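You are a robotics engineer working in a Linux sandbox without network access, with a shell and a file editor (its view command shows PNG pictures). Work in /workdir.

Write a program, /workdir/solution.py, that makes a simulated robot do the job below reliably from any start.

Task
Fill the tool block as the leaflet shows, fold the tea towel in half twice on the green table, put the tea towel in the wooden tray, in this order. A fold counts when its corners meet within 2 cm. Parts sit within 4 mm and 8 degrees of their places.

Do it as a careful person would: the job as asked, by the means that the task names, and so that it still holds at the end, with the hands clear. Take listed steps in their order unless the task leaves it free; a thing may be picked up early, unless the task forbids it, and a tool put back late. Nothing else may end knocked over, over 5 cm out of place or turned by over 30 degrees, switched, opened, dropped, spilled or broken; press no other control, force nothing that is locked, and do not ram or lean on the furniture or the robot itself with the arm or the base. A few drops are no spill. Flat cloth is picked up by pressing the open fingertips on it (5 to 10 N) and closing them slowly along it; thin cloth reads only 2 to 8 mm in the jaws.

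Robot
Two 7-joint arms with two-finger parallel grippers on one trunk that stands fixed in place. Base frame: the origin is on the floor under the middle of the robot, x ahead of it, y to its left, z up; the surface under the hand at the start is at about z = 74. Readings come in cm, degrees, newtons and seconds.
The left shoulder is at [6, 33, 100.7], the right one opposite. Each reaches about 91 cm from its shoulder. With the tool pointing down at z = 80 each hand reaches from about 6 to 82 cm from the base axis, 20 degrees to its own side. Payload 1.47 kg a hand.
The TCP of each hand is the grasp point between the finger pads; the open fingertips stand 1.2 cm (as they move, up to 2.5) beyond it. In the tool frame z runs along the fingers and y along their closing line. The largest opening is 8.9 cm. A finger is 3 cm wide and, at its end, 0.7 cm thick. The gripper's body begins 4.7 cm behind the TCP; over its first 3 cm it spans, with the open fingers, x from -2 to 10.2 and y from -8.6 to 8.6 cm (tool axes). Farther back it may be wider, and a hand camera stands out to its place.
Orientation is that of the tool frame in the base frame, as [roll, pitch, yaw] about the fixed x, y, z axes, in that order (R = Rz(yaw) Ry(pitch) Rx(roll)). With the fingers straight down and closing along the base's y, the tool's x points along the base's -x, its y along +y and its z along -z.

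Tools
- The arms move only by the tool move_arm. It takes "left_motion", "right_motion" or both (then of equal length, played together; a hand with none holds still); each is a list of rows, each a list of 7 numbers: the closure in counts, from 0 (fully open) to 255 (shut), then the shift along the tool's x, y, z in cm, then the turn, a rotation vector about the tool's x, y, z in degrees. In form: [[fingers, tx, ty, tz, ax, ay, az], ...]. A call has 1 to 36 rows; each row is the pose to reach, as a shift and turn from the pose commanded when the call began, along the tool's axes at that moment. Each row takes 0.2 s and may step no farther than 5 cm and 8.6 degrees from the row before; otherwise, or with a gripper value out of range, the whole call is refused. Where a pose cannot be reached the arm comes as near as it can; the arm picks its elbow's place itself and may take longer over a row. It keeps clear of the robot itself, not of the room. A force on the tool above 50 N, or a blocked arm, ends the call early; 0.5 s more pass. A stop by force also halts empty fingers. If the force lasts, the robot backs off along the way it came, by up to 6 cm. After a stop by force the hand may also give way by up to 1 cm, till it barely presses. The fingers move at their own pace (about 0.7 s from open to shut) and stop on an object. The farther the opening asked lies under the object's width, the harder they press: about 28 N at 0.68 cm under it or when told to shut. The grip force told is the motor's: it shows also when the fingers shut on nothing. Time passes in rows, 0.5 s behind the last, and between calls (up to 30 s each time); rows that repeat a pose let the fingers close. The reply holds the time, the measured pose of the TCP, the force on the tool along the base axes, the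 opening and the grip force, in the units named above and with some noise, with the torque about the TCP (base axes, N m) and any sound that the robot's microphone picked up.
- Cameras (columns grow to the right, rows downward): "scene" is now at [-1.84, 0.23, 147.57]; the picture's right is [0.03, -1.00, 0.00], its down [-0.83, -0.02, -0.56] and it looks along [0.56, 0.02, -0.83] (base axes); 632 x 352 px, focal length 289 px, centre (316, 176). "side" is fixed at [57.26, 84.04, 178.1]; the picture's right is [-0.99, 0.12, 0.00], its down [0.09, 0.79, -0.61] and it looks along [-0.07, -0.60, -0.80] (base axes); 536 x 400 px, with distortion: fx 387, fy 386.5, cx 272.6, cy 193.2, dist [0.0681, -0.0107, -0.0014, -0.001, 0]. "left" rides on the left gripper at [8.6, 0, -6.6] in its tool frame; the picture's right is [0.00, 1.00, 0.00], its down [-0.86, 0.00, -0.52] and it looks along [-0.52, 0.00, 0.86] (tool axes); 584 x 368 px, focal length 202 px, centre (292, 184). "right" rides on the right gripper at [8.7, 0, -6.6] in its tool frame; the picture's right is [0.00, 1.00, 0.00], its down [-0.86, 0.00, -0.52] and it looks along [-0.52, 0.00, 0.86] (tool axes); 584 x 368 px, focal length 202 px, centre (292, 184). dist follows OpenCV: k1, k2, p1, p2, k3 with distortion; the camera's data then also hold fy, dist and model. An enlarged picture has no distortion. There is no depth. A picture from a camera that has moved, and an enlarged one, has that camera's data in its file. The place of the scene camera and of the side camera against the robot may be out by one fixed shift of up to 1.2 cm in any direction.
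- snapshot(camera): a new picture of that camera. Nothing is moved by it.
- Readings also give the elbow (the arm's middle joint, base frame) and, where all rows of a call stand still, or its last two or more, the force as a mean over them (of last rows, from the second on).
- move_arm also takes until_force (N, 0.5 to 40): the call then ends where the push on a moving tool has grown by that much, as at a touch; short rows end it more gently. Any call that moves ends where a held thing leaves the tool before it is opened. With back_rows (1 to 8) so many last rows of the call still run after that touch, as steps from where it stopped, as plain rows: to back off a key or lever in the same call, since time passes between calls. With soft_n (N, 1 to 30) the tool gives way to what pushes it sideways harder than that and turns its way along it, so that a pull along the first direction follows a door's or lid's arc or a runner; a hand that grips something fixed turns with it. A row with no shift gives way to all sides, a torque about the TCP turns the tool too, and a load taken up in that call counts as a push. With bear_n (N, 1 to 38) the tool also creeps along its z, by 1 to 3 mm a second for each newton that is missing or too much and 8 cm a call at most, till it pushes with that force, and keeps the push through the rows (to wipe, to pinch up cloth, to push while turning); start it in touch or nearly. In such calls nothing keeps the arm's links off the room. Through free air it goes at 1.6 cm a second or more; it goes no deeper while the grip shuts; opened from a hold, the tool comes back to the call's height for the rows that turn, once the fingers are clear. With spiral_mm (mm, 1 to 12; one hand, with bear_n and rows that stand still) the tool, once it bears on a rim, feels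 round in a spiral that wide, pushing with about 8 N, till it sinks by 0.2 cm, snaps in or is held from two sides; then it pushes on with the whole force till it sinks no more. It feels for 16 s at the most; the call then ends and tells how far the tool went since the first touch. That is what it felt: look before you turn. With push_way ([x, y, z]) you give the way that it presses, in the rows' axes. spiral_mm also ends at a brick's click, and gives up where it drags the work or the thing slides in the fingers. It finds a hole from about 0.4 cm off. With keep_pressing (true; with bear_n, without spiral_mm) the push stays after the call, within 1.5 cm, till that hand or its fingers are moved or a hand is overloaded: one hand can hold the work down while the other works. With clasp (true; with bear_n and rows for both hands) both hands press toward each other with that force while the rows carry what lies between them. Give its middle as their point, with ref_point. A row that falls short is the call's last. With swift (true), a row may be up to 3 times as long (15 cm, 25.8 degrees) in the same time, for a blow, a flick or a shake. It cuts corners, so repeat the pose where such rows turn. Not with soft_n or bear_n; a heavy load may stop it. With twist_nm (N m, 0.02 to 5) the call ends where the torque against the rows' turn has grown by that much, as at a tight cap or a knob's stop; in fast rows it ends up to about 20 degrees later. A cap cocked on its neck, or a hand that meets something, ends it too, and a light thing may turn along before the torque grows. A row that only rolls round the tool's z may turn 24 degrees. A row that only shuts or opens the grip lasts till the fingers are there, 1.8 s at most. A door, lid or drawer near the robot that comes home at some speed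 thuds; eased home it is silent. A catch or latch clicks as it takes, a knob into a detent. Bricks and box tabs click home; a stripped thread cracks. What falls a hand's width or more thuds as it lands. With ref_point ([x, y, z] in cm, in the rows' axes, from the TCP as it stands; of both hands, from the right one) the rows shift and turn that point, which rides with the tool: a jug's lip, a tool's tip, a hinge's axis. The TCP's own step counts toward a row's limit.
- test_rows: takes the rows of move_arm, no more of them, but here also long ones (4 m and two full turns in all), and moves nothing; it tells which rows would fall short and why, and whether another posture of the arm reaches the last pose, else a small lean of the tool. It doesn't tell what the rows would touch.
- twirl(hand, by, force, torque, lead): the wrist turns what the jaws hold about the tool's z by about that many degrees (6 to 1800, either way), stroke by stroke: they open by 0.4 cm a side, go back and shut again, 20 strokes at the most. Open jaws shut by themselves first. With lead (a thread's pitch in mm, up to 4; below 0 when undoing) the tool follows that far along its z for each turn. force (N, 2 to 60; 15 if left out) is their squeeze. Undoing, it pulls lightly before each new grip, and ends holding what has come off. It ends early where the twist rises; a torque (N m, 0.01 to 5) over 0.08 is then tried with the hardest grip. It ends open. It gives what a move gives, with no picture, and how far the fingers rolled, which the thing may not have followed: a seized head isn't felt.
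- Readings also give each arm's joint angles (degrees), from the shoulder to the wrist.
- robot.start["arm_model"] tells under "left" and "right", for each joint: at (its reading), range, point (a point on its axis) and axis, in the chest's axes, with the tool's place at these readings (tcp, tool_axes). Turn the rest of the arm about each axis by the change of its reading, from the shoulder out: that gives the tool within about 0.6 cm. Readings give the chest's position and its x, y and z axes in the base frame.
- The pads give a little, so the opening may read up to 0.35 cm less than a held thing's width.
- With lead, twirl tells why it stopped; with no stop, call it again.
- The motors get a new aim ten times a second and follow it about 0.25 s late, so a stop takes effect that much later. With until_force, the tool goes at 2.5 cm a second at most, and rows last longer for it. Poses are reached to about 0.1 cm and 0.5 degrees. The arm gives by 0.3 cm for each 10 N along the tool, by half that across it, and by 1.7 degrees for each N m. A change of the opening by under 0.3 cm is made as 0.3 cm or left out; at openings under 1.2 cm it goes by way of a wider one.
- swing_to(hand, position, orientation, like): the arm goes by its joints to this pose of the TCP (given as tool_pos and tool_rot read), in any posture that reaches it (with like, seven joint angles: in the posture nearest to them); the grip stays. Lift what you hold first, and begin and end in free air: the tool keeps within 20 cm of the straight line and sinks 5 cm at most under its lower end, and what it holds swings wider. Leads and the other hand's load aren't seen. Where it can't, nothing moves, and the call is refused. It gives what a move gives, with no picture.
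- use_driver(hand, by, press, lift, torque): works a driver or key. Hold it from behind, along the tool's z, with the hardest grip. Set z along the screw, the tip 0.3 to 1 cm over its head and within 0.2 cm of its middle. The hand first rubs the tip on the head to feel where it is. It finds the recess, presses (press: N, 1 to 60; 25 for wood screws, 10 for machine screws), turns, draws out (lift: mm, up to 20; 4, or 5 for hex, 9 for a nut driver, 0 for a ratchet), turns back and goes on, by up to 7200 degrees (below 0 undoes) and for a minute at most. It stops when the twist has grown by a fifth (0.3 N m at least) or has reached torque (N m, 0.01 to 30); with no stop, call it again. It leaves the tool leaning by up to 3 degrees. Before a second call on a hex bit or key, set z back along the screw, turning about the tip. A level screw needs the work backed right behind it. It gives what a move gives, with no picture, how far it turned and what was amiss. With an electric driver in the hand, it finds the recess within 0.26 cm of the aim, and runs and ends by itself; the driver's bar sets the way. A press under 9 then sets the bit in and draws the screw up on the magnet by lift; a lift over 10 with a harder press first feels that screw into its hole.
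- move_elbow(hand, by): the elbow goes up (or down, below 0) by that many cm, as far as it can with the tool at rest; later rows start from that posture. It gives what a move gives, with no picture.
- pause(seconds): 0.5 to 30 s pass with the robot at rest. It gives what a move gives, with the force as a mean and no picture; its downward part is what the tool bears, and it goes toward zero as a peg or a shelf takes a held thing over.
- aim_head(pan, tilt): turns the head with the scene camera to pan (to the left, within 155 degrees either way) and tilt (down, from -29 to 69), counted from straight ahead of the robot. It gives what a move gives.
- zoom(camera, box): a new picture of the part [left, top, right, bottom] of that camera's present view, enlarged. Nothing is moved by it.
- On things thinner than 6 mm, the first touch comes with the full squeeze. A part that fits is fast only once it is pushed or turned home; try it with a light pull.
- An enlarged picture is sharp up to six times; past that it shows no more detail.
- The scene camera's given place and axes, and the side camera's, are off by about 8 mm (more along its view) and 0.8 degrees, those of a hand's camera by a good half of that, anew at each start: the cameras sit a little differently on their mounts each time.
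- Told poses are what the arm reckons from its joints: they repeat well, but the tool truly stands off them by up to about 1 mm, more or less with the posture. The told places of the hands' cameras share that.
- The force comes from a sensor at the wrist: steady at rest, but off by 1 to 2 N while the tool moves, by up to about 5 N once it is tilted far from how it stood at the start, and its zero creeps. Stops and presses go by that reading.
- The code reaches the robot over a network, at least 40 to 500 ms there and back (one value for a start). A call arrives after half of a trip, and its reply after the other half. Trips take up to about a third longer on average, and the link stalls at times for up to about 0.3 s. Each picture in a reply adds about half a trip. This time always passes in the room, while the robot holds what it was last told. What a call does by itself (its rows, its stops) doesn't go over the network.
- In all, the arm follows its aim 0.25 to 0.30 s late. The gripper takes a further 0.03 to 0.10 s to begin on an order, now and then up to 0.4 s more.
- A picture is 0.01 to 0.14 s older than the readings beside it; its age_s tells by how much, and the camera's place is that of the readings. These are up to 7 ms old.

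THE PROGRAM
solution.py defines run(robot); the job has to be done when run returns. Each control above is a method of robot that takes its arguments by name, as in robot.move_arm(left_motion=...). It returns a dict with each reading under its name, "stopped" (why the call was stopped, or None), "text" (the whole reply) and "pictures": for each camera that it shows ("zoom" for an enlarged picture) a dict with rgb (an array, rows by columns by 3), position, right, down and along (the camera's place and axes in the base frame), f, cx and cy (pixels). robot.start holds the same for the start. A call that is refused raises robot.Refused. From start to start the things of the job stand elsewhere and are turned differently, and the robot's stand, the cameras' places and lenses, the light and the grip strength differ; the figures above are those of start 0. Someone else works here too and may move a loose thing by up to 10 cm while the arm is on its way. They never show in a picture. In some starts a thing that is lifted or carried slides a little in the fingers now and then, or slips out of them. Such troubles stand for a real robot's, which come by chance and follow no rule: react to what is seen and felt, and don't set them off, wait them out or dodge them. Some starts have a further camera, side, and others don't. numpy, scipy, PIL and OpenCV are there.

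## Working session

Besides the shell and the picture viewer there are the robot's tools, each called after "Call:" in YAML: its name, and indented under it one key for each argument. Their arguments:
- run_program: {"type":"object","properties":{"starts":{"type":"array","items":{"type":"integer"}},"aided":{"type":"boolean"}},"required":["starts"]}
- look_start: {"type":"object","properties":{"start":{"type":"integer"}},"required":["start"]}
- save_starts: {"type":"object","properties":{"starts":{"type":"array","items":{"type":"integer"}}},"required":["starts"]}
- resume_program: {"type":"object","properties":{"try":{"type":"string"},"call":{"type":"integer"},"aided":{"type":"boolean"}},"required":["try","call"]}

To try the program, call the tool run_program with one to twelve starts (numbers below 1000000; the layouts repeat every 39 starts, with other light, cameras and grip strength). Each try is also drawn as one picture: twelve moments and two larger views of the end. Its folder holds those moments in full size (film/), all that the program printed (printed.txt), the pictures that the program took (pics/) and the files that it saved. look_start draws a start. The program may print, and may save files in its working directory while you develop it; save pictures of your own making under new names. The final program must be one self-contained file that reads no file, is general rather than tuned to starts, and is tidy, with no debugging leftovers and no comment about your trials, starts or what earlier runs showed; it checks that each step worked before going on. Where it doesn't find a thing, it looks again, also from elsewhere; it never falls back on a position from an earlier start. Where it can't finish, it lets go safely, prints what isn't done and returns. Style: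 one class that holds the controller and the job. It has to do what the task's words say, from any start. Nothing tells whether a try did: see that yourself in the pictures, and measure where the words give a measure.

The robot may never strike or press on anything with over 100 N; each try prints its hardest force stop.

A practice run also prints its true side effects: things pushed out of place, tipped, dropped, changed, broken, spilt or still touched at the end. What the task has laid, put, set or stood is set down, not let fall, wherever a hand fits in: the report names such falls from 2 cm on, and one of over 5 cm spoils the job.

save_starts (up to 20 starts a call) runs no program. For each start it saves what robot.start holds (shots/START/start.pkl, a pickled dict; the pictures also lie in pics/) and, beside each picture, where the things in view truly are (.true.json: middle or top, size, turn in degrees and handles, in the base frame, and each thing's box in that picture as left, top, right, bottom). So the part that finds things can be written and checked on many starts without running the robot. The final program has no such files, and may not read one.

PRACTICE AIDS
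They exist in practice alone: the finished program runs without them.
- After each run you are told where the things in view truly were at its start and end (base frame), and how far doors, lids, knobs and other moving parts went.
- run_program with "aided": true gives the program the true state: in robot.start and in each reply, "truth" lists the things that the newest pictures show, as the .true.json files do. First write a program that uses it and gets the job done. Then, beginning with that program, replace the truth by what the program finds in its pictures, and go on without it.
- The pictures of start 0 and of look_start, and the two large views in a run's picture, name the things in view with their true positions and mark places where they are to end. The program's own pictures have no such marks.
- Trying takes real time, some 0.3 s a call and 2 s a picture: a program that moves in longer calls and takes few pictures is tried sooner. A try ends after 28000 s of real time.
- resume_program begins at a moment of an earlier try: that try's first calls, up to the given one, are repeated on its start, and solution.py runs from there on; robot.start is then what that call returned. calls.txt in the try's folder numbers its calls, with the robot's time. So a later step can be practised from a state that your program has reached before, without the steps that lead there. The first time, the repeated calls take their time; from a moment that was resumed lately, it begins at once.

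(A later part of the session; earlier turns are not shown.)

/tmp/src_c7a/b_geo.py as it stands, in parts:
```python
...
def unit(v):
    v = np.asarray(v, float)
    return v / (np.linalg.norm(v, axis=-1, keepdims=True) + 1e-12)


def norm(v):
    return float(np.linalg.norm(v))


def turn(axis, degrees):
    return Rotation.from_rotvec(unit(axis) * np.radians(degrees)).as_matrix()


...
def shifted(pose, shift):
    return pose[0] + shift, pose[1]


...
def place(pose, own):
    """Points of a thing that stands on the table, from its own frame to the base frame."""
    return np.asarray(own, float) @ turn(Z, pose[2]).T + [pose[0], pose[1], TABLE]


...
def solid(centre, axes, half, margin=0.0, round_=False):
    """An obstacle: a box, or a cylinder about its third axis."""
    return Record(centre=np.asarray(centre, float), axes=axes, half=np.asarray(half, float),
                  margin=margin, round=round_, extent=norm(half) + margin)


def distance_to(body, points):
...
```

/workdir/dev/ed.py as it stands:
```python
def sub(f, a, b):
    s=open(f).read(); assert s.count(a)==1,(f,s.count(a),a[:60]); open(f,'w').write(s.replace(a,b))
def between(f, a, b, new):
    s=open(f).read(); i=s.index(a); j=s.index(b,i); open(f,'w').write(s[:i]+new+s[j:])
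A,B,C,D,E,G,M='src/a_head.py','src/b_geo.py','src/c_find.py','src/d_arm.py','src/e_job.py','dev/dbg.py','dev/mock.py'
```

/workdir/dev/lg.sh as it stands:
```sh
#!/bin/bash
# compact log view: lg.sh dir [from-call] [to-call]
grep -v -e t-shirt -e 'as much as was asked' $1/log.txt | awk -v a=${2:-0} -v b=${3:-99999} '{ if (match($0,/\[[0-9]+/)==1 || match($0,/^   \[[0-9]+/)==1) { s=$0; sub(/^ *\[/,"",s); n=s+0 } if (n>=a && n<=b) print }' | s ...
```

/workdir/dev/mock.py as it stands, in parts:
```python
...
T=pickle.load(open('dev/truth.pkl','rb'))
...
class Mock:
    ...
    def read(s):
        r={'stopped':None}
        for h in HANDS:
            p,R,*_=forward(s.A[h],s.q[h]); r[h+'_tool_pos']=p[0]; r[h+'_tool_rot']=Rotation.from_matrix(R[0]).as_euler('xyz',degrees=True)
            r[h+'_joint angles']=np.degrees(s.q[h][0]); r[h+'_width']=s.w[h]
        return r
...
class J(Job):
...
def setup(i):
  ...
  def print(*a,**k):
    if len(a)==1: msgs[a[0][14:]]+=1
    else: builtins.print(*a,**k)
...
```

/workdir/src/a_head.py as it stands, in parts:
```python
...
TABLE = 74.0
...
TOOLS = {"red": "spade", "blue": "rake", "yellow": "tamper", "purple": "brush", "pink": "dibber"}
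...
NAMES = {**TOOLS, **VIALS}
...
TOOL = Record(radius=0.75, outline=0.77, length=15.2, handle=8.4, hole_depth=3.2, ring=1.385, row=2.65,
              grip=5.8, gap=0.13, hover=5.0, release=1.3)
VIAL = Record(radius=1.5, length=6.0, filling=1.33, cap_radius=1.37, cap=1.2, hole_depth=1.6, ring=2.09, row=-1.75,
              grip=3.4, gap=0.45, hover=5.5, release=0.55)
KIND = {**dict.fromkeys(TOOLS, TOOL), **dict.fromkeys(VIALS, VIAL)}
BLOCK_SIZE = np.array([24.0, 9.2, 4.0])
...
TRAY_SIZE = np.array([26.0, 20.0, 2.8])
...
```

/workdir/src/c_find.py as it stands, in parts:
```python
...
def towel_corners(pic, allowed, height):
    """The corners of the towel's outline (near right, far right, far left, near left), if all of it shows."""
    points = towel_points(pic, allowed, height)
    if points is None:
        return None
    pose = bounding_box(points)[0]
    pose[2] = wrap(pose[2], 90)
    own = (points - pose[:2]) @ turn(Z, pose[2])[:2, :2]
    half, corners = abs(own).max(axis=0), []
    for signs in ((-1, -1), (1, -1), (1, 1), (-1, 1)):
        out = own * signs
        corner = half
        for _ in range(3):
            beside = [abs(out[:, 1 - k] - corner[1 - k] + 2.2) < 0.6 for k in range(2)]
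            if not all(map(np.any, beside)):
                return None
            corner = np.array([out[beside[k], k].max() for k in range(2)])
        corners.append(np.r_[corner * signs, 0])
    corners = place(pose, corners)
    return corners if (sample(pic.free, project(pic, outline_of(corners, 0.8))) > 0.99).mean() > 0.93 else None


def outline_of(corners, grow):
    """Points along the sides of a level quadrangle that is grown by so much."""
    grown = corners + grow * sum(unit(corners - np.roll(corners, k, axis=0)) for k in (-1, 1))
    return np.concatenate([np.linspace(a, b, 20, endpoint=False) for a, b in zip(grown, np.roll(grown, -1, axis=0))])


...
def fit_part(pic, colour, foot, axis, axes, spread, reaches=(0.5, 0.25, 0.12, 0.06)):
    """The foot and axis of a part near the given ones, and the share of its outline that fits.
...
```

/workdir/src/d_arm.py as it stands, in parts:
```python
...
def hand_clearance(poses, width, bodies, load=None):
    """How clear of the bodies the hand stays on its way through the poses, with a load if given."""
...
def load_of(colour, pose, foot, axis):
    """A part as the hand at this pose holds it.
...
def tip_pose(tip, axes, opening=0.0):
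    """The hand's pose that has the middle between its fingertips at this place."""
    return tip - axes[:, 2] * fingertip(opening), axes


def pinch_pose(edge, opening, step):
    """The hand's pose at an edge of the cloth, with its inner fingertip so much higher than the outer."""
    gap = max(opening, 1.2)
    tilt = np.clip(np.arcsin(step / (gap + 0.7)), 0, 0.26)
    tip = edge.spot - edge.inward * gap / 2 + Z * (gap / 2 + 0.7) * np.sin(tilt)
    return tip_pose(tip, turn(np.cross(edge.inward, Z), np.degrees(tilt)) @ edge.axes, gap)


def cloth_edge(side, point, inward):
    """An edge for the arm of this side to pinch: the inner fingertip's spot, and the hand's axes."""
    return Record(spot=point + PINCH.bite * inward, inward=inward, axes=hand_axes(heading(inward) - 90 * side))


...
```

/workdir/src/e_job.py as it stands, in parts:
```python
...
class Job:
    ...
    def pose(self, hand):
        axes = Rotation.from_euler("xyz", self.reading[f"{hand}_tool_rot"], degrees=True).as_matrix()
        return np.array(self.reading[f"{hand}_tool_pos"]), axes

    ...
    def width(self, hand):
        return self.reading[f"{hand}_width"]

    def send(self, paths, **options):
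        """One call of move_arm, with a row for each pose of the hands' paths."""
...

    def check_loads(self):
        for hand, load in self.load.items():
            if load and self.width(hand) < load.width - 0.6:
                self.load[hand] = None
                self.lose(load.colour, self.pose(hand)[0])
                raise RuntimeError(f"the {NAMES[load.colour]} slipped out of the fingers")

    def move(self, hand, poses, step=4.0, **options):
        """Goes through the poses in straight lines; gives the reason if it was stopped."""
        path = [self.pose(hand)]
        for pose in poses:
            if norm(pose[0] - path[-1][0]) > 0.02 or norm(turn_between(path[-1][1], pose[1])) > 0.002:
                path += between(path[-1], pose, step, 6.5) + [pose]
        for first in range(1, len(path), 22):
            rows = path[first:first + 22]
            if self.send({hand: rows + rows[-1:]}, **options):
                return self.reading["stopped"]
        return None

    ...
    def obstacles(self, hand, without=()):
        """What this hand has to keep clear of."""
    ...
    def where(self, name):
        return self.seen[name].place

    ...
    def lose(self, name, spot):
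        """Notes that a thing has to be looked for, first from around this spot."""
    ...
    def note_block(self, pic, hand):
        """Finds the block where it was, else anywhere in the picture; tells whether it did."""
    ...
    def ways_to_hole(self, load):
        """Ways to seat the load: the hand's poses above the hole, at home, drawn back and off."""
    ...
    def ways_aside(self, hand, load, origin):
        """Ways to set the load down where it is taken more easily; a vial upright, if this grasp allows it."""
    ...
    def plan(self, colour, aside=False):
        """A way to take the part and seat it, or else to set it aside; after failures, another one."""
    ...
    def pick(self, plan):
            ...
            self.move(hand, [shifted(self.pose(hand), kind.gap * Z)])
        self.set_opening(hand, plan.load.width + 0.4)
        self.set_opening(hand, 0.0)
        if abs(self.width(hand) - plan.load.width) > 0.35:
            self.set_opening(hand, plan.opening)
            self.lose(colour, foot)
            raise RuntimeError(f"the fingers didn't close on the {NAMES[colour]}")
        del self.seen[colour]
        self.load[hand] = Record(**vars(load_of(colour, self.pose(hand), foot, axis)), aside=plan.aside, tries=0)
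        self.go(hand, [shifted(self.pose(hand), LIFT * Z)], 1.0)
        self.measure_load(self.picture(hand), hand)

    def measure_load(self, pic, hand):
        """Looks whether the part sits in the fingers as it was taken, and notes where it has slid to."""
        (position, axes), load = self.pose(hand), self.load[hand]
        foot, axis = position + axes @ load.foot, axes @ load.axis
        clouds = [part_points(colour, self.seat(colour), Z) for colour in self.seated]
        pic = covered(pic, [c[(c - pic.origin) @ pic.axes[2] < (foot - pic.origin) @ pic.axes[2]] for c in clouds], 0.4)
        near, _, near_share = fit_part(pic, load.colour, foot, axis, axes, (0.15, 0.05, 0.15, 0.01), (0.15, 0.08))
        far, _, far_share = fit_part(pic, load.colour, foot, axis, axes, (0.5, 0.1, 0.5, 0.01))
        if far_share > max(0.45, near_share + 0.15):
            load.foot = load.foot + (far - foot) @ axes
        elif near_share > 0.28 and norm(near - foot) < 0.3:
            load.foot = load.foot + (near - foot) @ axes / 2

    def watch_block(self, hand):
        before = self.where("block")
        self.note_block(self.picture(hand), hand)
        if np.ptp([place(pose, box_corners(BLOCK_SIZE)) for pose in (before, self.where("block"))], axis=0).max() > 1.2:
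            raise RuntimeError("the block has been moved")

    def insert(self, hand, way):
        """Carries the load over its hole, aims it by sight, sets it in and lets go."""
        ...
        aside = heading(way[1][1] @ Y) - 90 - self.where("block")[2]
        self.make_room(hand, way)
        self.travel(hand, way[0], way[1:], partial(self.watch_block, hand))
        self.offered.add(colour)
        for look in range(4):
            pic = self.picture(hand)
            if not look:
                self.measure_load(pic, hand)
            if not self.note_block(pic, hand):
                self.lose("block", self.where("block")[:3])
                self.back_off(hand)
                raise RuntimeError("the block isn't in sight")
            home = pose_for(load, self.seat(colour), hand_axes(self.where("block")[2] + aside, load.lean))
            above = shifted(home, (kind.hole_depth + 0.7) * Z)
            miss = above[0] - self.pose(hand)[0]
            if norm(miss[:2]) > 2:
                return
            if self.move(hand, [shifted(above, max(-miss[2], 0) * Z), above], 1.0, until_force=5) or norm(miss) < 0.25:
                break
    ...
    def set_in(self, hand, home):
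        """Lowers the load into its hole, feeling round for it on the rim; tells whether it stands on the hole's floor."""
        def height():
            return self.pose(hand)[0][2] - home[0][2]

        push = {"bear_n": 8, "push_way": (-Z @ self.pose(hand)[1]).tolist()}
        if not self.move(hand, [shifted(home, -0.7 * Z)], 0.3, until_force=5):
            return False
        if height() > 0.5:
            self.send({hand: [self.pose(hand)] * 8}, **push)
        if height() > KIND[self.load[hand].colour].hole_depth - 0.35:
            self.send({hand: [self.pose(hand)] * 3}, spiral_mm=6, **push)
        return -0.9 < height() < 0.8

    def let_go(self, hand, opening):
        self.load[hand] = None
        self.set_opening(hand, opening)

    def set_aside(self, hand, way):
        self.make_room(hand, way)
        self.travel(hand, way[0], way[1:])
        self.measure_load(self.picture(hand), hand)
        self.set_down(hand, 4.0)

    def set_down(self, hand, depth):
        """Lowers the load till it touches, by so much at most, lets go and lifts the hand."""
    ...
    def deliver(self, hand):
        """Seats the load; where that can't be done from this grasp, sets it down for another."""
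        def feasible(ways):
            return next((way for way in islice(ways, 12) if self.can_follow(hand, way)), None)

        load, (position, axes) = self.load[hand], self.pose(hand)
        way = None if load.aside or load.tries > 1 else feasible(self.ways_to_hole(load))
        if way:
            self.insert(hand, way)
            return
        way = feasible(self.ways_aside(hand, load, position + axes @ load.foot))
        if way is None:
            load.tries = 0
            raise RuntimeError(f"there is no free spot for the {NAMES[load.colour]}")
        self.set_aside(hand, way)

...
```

```bash
cd /workdir; export OMP_NUM_THREADS=1 OPENBLAS_NUM_THREADS=1; python dev/evali.py '034_*'; for d in runs/034_start1000[37]; do dev/lg.sh $d 0 140 | grep -e ' load ' -e PUSH -e SPIRAL -e pick -e 'block T' | awk '/pick/{printf "\n%s ",$3} /load/{l=$0; sub(/.*err /,"",l); sub(/ yaw.*/,"",l); ld=l} /block/{b=$0; sub(/.*True /,"",b); printf " L%s B%s;",ld,b} /PUSH|SPIRAL/{printf " %s",$2}'; done
```

```text
start10003 tool 10 block [ 0.26 -0.04] b-prior hi [ 0.3  -0.02] lo [ 0.26 -0.03] sd [0.06 0.05] b-fit hi [-0.07  0.01] z 0.03
start10003 vial 10 block [ 0.14 -0.02] b-prior hi [0.17 0.01] lo [0.11 0.01] sd [0.06 0.03] b-fit hi [0.15 0.04] z -0.1
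start10005 tool 10 block [-0.1 -0. ] b-prior hi [-0.09  0.04] lo [-0.04  0.04] sd [0.04 0.03] b-fit hi [-0.11  0.01] z -0.03
start10005 vial 8 block [-0.1 -0. ] b-prior hi [0.08 0.03] lo [0.09 0.01] sd [0.05 0.02] b-fit hi [-0.01  0.03] z -0.1
start10007 tool 10 block [ 0.13 -0.04] b-prior hi [0.11 0.06] lo [0.1  0.02] sd [0.03 0.04] b-fit hi [0.03 0.05] z 0.03
start10007 vial 6 block [0.09 0.01] b-prior hi [0.06 0.08] lo [0.   0.06] sd [0.08 0.03] b-fit hi [0.15 0.05] z -0.02
start10009 tool 10 block [0.18 0.16] b-prior hi [0.15 0.04] lo [0.13 0.02] sd [0.05 0.04] b-fit hi [0.03 0.07] z 0.04
start10009 vial 12 block [0.19 0.09] b-prior hi [ 0.1  -0.02] lo [0.09 0.01] sd [0.06 0.04] b-fit hi [ 0.16 -0.01] z 0.06

pink  L[-.05 .11 -.07] B[.13 -.02 .09 -.06]; L[.12 . .11] B[.27 -.09 .19 .05]; L[.12 . .11] B[.22 -.08 .24 .05];
yellow  L[. .09 -.08] B[.12 -.08 -.08 -.08]; L[.06 -.09 .] B[.28 -.08 .15 .03]; L[.06 -.09 .] B[.27 -.09 .16 .01];
red  L[.58 -.21 .02] B[.28 -.13 .13 .02]; L[.58 -.21 .02] B[.29 -.1 .19 .01];
purple  L[.06 .06 .16] B[.22 -.09 -.22 .03]; L[.06 .06 .16] B[.17 -.12 -.23 .05]; PUSH SPIRAL
blue  L[.13 -.08 .1] B[.23 -.09 -.19 .02]; L[.13 -.08 .1] B[.19 -.07 -.13 .02];
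grey  L[.02 -.05 -.03] B[.15 -.1 -.21 -.1];
pink  L[.08 -.07 .19] B[.19 -.09 359.63 .02]; L[.08 -.07 .19] B[.13 -.07 359.62 .04]; PUSH L[.08 -.07 .19] B[.17 -.1 359.69 .04]; L[.07 -.02 .19] B[.18 -.08 359.69 .05]; L[.07 -.02 .19] B[.12 -.06 359.7 .03];
yellow  L[.01 .08 -.05] B[-.11 .08 359.5 -.03]; L[-. -.11 .14] B[.12 -.06 359.73 .05]; PUSH
red  L[.11 -.09 .17] B[.14 -.04 359.73 .04]; PUSH
purple  L[.03 .08 -.08] B[-.1 .1 359.46 .08]; L[.13 -.11 .18] B[.15 -.06 359.76 .02];
blue  L[.03 .08 -.01] B[.09 .1 359.57 -.01]; L[.14 -.1 .15] B[.15 -.02 359.73 .02];
grey 
```

```bash
cd /workdir; export OMP_NUM_THREADS=1 OPENBLAS_NUM_THREADS=1; python - <<'EOF'
exec(open('dev/ed.py').read())
between(E,'    def check_loads(','    def move(','''    def check_loads(self):
        """Notices by the opening when a load is gone, or has slid so far that it hangs by its cap or stem."""
        for hand, load in self.load.items():
            if load and self.width(hand) < 0.25:
                self.load[hand] = None
                self.lose(load.colour, self.pose(hand)[0])
                raise RuntimeError(f"the {NAMES[load.colour]} slipped out of the fingers")
            if load and not load.hangs and self.width(hand) < load.gripped - 0.17:
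                load.foot, load.hangs = load.foot - KIND[load.colour].slide * load.axis, True
                raise RuntimeError(f"the {NAMES[load.colour]} has slid far in the fingers")

''')
sub(A,'grip=5.8, gap=0.13,','grip=5.8, gap=0.13, slide=3.5,')
sub(A,'grip=3.4, gap=0.45,','grip=3.4, gap=0.45, slide=1.9,')
sub(E,'''        self.load[hand] = Record(**vars(load_of(colour, self.pose(hand), foot, axis)), aside=plan.aside, tries=0)
''','''        self.load[hand] = Record(**vars(load_of(colour, self.pose(hand), foot, axis)),
                                 gripped=self.width(hand), hangs=False, aside=plan.aside, tries=0)
''')
between(E,'        near, _, near_share','    def watch_block(','''        near, _, near_share = fit_part(pic, load.colour, foot, axis, axes, (0.15, 0.05, 0.15, 0.01), (0.15, 0.08))
        far, _, far_share = max((fit_part(pic, load.colour, foot - slide * axis, axis, axes, (0.4, 0.1, 0.5, 0.01))
                                 for slide in (0, 0.7, 1.3)), key=lambda fit: fit[2])
        if far_share > max(0.48, near_share + 0.2):
            load.foot = load.foot + (far - foot) @ axes
        elif near_share > 0.28 and norm(near - foot) < 0.35:
            load.foot = load.foot + (near - foot) @ axes * (0.8 if load.colour in TOOLS else 0.4)

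''')
sub(E,'''            if not self.note_block(pic, hand):
                self.lose("block", self.where("block")[:3])
''','''            if not self.note_block(pic, hand) and not look:
                self.lose("block", self.where("block")[:3])
''')
between(E,'        if not self.move(hand, [shifted(home, -0.7 * Z)]','    def let_go(','''        for _ in range(3):
            if not self.move(hand, [shifted(self.pose(hand), -(height() + 0.7) * Z)], 0.3, until_force=5):
                return False
            if height() < 0.6:
                return True
            before = height()
            self.send({hand: [self.pose(hand)] * 8}, **push)
            if height() > rim - 0.35:
                self.send({hand: [self.pose(hand)] * 3}, spiral_mm=6, **push)
            if height() > before - 0.15:
                break
        return height() < 0.9

''')
sub(E,'''        push = {"bear_n"''','''        rim = KIND[self.load[hand].colour].hole_depth
        push = {"bear_n"''')
sub(E,'''        way = None if load.aside or load.tries > 1 else feasible(self.ways_to_hole(load))
        if way:
            self.insert(hand, way)
            return
        way = feasible(self.ways_aside(hand, load, position + axes @ load.foot))
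''','''        foot = position + axes @ load.foot
        if load.hangs and foot[2] < TABLE + 3:
            self.set_down(hand, 3.5)
            return
        way = None if load.aside or load.hangs or load.tries > 1 else feasible(self.ways_to_hole(load))
        if way:
            self.insert(hand, way)
            return
        way = feasible(self.ways_aside(hand, load, foot))
''')
sub(E,'self.set_down(hand, 4.0)','self.set_down(hand, 4.5)')
EOF
python dev/mock.py 3; grep -n "def look_at_towel" src/e_job.py; cat dev/mock2.py; ls runs | tail -40 | tr '\n' ' '
```

```text
3 ok sim 354 cpu 11 sw 2 ease 38 pin! red yel pur blu whi gre ora15 bla*l40 bla bro*r15 bro {}
726:    def look_at_towel(self):
# kinematic check of the towel phase
import sys; sys.path.insert(0,'dev')
import mock; from mock import *
mock.towel_lies_at=lambda *a: True
mock.find_towel=lambda *a: (None,0)
mock.towel_corners=lambda *a: CUR[0]
CUR=[None]; import os; V=os.environ.get('V')
class K(J):
    def note_tray(s,*a): pass
    def wrench(s,h): return np.zeros((2,3))
    def load_share(s,*a): return -.35
    def width(s,h): return max(s.reading[h+'_width'],.3)
    def send(s,paths,**k):
        r=super().send(paths)
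        B=s.obstacles('right',['other arm','tray'])[1:]
        for h,p in paths.items():
            if norm(s.pose(h)[0]-p[-1][0])>.3: s.log.append(f'SHORT{h[0]}')
            s.near=min(s.near,min(norm((q[0]-s.arms[h].points[0])[:2]) for q in p))
            s.clear=min(s.clear,clearance(link_points(s.arms[h],s.joints(h)),B,20)-7); s.hclear=min(s.hclear,hand_clearance(p[::3]+p[-1:],s.width(h),B))
            if V:
                L=link_points(s.arms[h],s.joints(h)); c=[clearance(L,[b],20)-7 for b in B]; hc=[hand_clearance(p,s.width(h),[b]) for b in B]
                if min(c)<1 or min(hc)<1: builtins.print('   ',s.log[-1:],h,s.pose(h)[0],round(heading(s.pose(h)[1]@Y)-90),'link',np.argmin(c),round(min(c),1),B[np.argmin(c)].centre,'hand',round(min(hc),1),B[np.argmin(hc)].centre)
        return r
    near=clear=hclear=99
    def fold_lengthwise(s,c):
        super().fold_lengthwise(c); u=unit(c[0]-c[1]); near=c[[0,3],0].min(); pull=max(2,30-near,s.where('near edge')+3.5-near)-.9
        c=c-pull*u; c[1]=c[0]-14.4*u; c[2]=c[3]-14.4*u; CUR[0]=c; s.log.append(f'f1 {s.robot.low:.0f}'); s.robot.low=99
    def fold_across(s,c):
        super().fold_across(c); u=unit(c[0]-c[3]); c=c.copy(); c[2]=c[1]-20*u; c[3]=c[0]-20*u; CUR[0]=c; s.log.append(f'f2 {s.robot.low:.0f}'); s.robot.low=99
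    def lay_in_tray(s,c):
        super().lay_in_tray(c); t=s.where('tray').copy(); t[2]=wrap(t[2],180); CUR[0]=place(t,[(-10,-7,0),(10,-7,0),(10,7,0),(-10,7,0)]); s.log.append(f'tr {s.robot.low:.0f}')
mock.J=K
for i in map(int,sys.argv[1:]):
    j=setup(i); j.seated=set(KIND); [j.seen.pop(c,None) for c in KIND]
    CUR[0]=np.array(T[i]['tea towel']['own_corners'])*(1,1,0)+TABLE*Z
    msgs=[]; mock.print=lambda m: msgs.append(m[14:60])
    try: j.put_towel_away(); ok='ok'
    except RuntimeError as e: ok='FAIL'
    print(i,ok,*j.log[:8],'sw',j.robot.swings,f'near {j.near:.0f} clear {j.clear:.1f} {j.hclear:.1f}',set(msgs) or '',flush=True)
021_start0 021_start11 021_start3 021_start31 021_start36 021_start4 022_start3900 022_start3901 022_start3904 022_start3911 022_start3931 022_start3936 023_start3911 024_start3911 025_start3901 026_start3911 027_start3911 028_start3911 029_start3911 030_start3911 031_start7800 031_start7801 031_start7804 031_start7810 031_start7830 031_start7831 032_start10002 032_start10003 032_start10005 032_start10007 032_start10009 032_start7810 033_start10003 033_start10007 033_start10011 033_start10013 034_start10003 034_start10005 034_start10007 034_start10009 
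```

```bash
cd /workdir; dev/lg.sh runs/031_start7810 | cut -c1-220; tail -12 runs/031_start7810/calls.txt | cut -c1-200; for d in runs/031_*; do echo $d; dev/lg.sh $d | grep 'towel folds [12]' | cut -c1-200; done
```

```text
[8] towel folds 0 sides [28.3 39.8 28. 39.8] err [.2 .2 .3 .2 .4 -.2 .5 -.2]
[10] swing right [1. . -1. . -. . .]
[16] pinch [1.0, .93] [.29, .29]
[17] drawn [2.4 .1 2.9 .2] 4.6
[25] towel folds 1 sides [14. 41.1 14.3 39.8] err [.1 .3 . -.3] miss [.3 .4 .7] [-.5 -.3 .6]
[36] pinch [-.14, .98, 1.0, -.04] [.67]
[43] towel folds 2 sides [14.4 21.1 14.3 20.6] miss [.2 .3 .2] [-.4 -.8 .3] [. . 1.1] MAX 1.26 tray err [1.2 -.9 -.5] off [13. -27.3]
[48] pinch [.63] [1.25]
 [49] TM wooden tray [57.1, -48.0, 75.4] -> [59.9, -56.9, 75.4] -74.0 0
[55] towel folds 2 sides [20.3 14.4 21.5 13.4] miss [.5 -.5 .2] [-.6 -1.4 .6] [.6 -.3 .9] MAX 1.66 tray err [.6 -.7 -.5] off [-1.4 -8.9]
[55] END real 371 cpu 4
44 102.2 s move_arm
45 102.3 s snapshot
46 103.9 s move_arm
47 105.9 s move_arm
48 109.7 s move_arm
49 117.3 s move_arm
50 120.5 s move_arm
51 121.9 s move_arm
52 123.1 s move_arm
53 128.4 s move_arm
54 132.0 s move_arm
55 132.1 s snapshot
runs/031_start7800
[23] towel folds 1 sides [14. 41.3 14.6 39.8] err [.2 .6 -.3 -.] miss [.2 .4 .4] [-.5 -.4 .7]
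[37] towel folds 2 sides [14.5 20.5 15.3 20.3] miss [.2 .3 .2] [-.3 . .3] [.2 .8 1.2] MAX 1.46 tray err [.9 -.5 -.1] off [28.1 -16.6]
[50] towel folds 2 sides [20.3 15.3 21. 14.7] miss [.1 -.4 .2] [-.1 -.2 .3] [.5 -1.4 .9] MAX 1.74 tray err [.9 -.5 -.1] off [-2. -.4]
runs/031_start7801
[25] towel folds 1 sides [14.2 41.1 14.7 40.] err [.3 .4 -.3 .1] miss [.3 .3 .6] [-.6 -.3 .6]
[37] towel folds 2 sides [14.7 20.6 14.8 20.7] miss [.3 .2 .2] [-.4 -.2 .3] [.2 .5 1.2] MAX 1.32 tray err [.9 -.4 -.7] off [3.6 -27.7]
[49] towel folds 2 sides [20. 15. 21.1 15.4] miss [.2 -.5 .2] [-.4 -1.2 .2] [1.2 -.9 1.] MAX 1.81 tray err [.9 -.4 -.7] off [-1.5 -1.]
runs/031_start7804
[23] towel folds 1 sides [14. 41. 14.1 39.8] err [-.3 .4 -.2 -.1] miss [.2 .3 .4] [-.6 -.3 .3]
[39] towel folds 2 sides [14.5 21. 14.5 20.5] miss [.2 .3 .2] [-.9 -.4 .3] [-.6 .7 1.3] MAX 1.59 tray err [.3 -.2 -.1] off [-4.5 -27.1]
[51] towel folds 2 sides [19.7 15.6 20.7 14.7] miss [1. -1. .2] [. -.1 .3] [1.3 .6 .9] MAX 1.77 tray err [.3 -.2 -.1] off [-.9 -.]
runs/031_start7810
[25] towel folds 1 sides [14. 41.1 14.3 39.8] err [.1 .3 . -.3] miss [.3 .4 .7] [-.5 -.3 .6]
[43] towel folds 2 sides [14.4 21.1 14.3 20.6] miss [.2 .3 .2] [-.4 -.8 .3] [. . 1.1] MAX 1.26 tray err [1.2 -.9 -.5] off [13. -27.3]
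[55] towel folds 2 sides [20.3 14.4 21.5 13.4] miss [.5 -.5 .2] [-.6 -1.4 .6] [.6 -.3 .9] MAX 1.66 tray err [.6 -.7 -.5] off [-1.4 -8.9]
runs/031_start7830
[25] towel folds 1 sides [14.3 41. 14.5 39.8] err [.1 .4 -.3 -.1] miss [. .5 .8] [-.6 -.3 .5]
[37] towel folds 2 sides [14.3 20.8 14.8 20.8] miss [. .4 .2] [-.1 -.5 .3] [.2 .7 1.5] MAX 1.72 tray err [.9 -.6 .3] off [10. -24.7]
[51] towel folds 2 sides [20.2 14.6 20.8 13.6] miss [.6 . .2] [-.3 .1 .3] [.2 -1. 1.] MAX 1.43 tray err [.9 -.6 .3] off [-2.1 -.6]
runs/031_start7831
[23] towel folds 1 sides [14. 41. 14.4 39.8] err [.1 .6 -.2 -.] miss [.2 .5 .3] [-.5 -.5 .3]
[35] towel folds 2 sides [14.5 20.8 14.5 20.8] miss [.3 .4 .2] [. -.4 .3] [.4 .9 1.7] MAX 1.96 tray err [.6 -.1 .] off [11.9 -23.5]
[47] towel folds 2 sides [20.3 14.4 21.3 15.8] miss [.4 -.2 .2] [-.4 -.6 .3] [.6 -2.3 1.] MAX 2.58 tray err [.6 -.1 .] off [.3 -1.4]
```

View /workdir/runs/031_start7810/film.png

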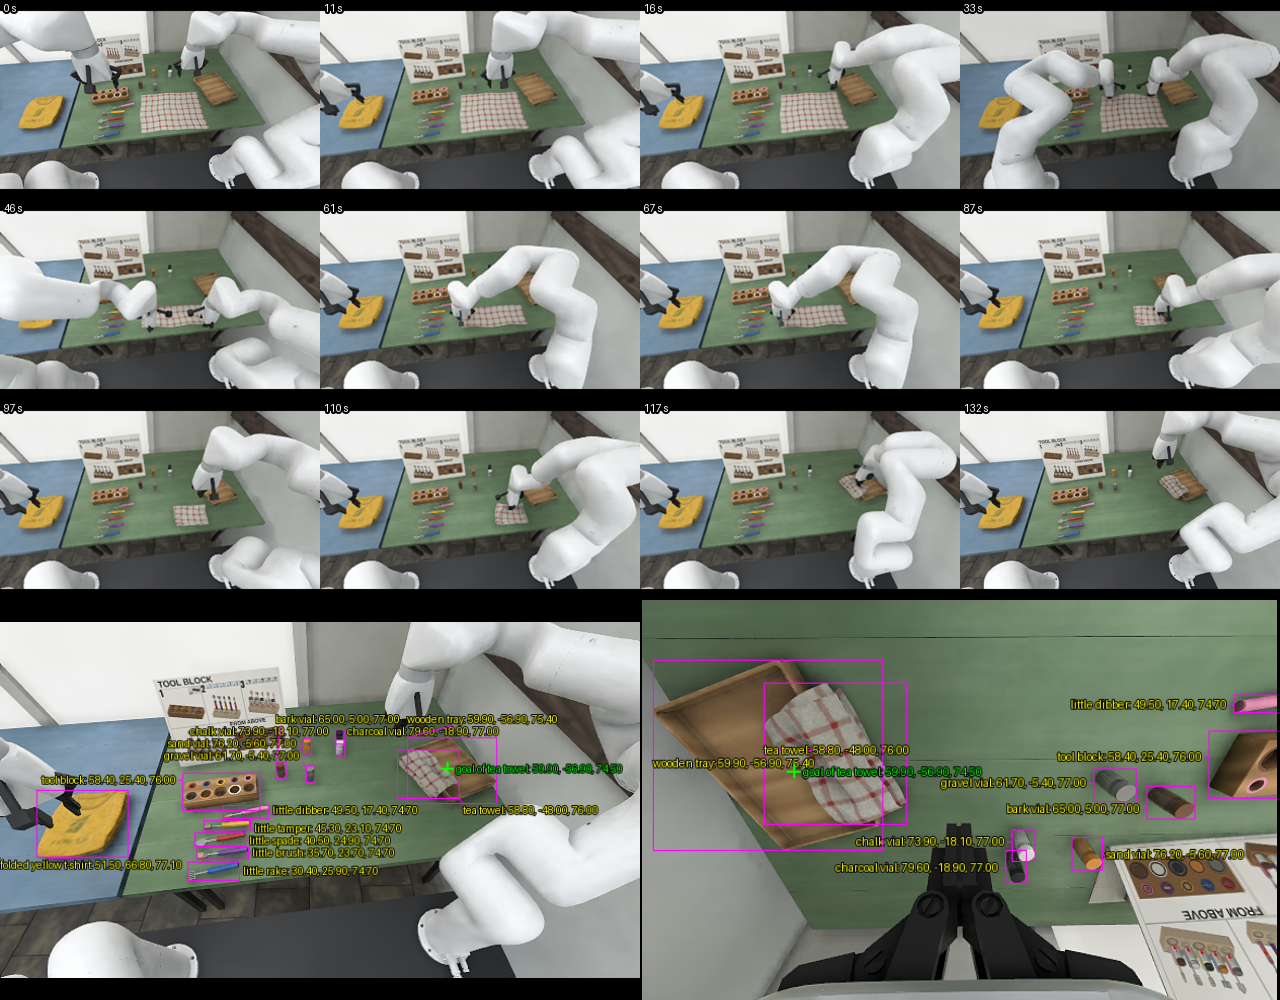

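```bash
cd /workdir; export OMP_NUM_THREADS=1; cat > /tmp/g.py <<'EOF'
import sys; sys.argv=['x']; exec(open('dev/mock.py').read().split("if __name__=='__main__'")[0])
for i in range(39):
    j=setup(i); j.seated=set(KIND); [j.seen.pop(c,None) for c in KIND]
    c=np.array(T[i]['tea towel']['own_corners']); z=c[:,2]-74; c[:,2]=74
    tr=j.where('tray'); tray=solid(place(tr,Z*1.4),turn(Z,tr[2]),TRAY_SIZE/2); b=j.where('block'); blk=solid(place(b,Z*2),turn(Z,b[2]),BLOCK_SIZE/2)
    o=outline_of(c,0)+.2*Z; left=unit(c[2]+c[3]-c[0]-c[1]); inw=np.cross(Z,left); near=c[[0,3],0].min(); pull=max(2,30-near,j.where('near edge')+3.5-near)
    pr=c[1]+6*left; pl=c[2]-6*left
    eR=cloth_edge(-1,pr,inw); eL=cloth_edge(1,pl,inw)
    wR=[pinch_pose(eR,5.5,0),tip_pose(eR.spot-inw*(pull+.5)+.8*Z,eR.axes)]; wL=[pinch_pose(eL,5.5,0),tip_pose(eL.spot-inw*(pull+.5)+.8*Z,eL.axes)]
    B=j.obstacles('left',['other arm','tray'])[1:]
    s=c[0]-inw*(pull-.9+6); line=s-np.outer(np.arange(0,15,.25),left)+.5*Z; hit=distance_to(tray,line)<.8
    o2=o-inw*(pull-.9)
    row=(distance_to(tray,o).min(),distance_to(tray,o2).min(),hand_clearance(wR[:1],5.5,[tray]),hand_clearance(wR[1:],0,[tray]),hit.argmax()*.25 if hit.any() else 15,distance_to(blk,o).min(),distance_to(blk,o2).min(),hand_clearance(wL[:1],5.5,B),hand_clearance(wL[1:],0,B))
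    if min(row[:2])<3 or row[4]<7 or min(row[5:7])<3: print(i,f'pull {pull:.1f} | towel-tray %.1f after pull %.1f pinchR %.1f %.1f stroke gap %.1f | block %.1f %.1f pinchL %.1f %.1f'%row,'z',z.max().round(1))
EOF
python /tmp/g.py; python - <<'EOF'
import cv2,numpy as np
ims=[cv2.resize(cv2.imread(f'/workdir/shots/{i}/pics/000_scene.png')[60:260,200:560],None,fx=2,fy=2,interpolation=cv2.INTER_CUBIC) for i in (18,20,31,7)]
cv2.imwrite('/workdir/view/a.png',np.vstack([np.hstack(ims[:2]),np.hstack(ims[2:])]))
EOF
```

```text
0 pull 2.9 | towel-tray 2.1 after pull 2.1 pinchR 3.0 3.0 stroke gap 15.0 | block 6.3 6.2 pinchL 3.0 3.0 z 0.1
2 pull 2.0 | towel-tray 3.0 after pull 3.0 pinchR 3.0 3.0 stroke gap 15.0 | block 4.0 4.0 pinchL 3.0 3.0 z 0.1
3 pull 2.0 | towel-tray 0.3 after pull 0.3 pinchR 3.0 3.0 stroke gap 15.0 | block 17.5 17.5 pinchL 3.0 3.0 z 0.1
6 pull 8.2 | towel-tray 4.9 after pull 1.9 pinchR 3.0 3.0 stroke gap 15.0 | block 14.0 13.4 pinchL 3.0 3.0 z 0.1
7 pull 3.9 | towel-tray 1.6 after pull 1.5 pinchR 3.0 3.0 stroke gap 4.5 | block 17.5 17.5 pinchL 3.0 3.0 z 0.1
8 pull 5.2 | towel-tray 3.1 after pull 3.1 pinchR 3.0 3.0 stroke gap 6.8 | block 4.7 4.2 pinchL 3.0 3.0 z 0.1
9 pull 2.5 | towel-tray 1.4 after pull 0.7 pinchR 3.0 3.0 stroke gap 15.0 | block 8.4 8.4 pinchL 3.0 3.0 z 0.1
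10 pull 3.6 | towel-tray 2.8 after pull 2.0 pinchR 3.0 3.0 stroke gap 15.0 | block 7.9 7.9 pinchL 3.0 3.0 z 0.1
13 pull 2.0 | towel-tray 9.4 after pull 9.4 pinchR 3.0 3.0 stroke gap 9.2 | block 1.7 1.7 pinchL 3.0 3.0 z 0.1
15 pull 2.8 | towel-tray 3.4 after pull 3.3 pinchR 3.0 3.0 stroke gap 4.0 | block 5.3 5.3 pinchL 3.0 3.0 z 0.1
18 pull 8.1 | towel-tray -0.2 after pull -0.2 pinchR 3.0 3.0 stroke gap 15.0 | block 8.6 8.0 pinchL 3.0 3.0 z 2.0
19 pull 7.0 | towel-tray 3.8 after pull 2.8 pinchR 3.0 3.0 stroke gap 8.0 | block 16.1 15.3 pinchL 3.0 3.0 z 0.1
20 pull 2.0 | towel-tray 3.3 after pull 3.3 pinchR 3.0 3.0 stroke gap 15.0 | block 0.1 -0.0 pinchL 3.0 3.0 z 0.1
22 pull 3.0 | towel-tray 2.9 after pull 2.9 pinchR 3.0 3.0 stroke gap 15.0 | block 4.3 4.0 pinchL 3.0 3.0 z 0.1
26 pull 5.1 | towel-tray 4.6 after pull 4.6 pinchR 3.0 3.0 stroke gap 4.8 | block 7.6 7.6 pinchL 3.0 3.0 z 0.1
27 pull 2.3 | towel-tray 1.4 after pull 1.4 pinchR 3.0 3.0 stroke gap 15.0 | block 6.4 6.4 pinchL 3.0 3.0 z 0.1
29 pull 2.0 | towel-tray 2.6 after pull 2.6 pinchR 3.0 3.0 stroke gap 15.0 | block 6.8 6.8 pinchL 3.0 3.0 z 0.1
30 pull 3.8 | towel-tray 5.0 after pull 4.9 pinchR 3.0 3.0 stroke gap 4.2 | block 15.1 14.9 pinchL 3.0 3.0 z 0.1
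31 pull 7.0 | towel-tray 2.5 after pull 2.4 pinchR 3.0 3.0 stroke gap 1.8 | block 9.0 8.8 pinchL 3.0 3.0 z 0.1
32 pull 2.0 | towel-tray 2.1 after pull 2.1 pinchR 3.0 3.0 stroke gap 6.2 | block 7.1 6.9 pinchL 3.0 3.0 z 0.1
35 pull 2.0 | towel-tray 3.0 after pull 3.0 pinchR 3.0 3.0 stroke gap 11.0 | block 8.9 8.9 pinchL 3.0 3.0 z 0.1
37 pull 7.7 | towel-tray 2.4 after pull 2.3 pinchR 3.0 3.0 stroke gap 3.8 | block 6.6 6.6 pinchL 3.0 3.0 z 0.1
```

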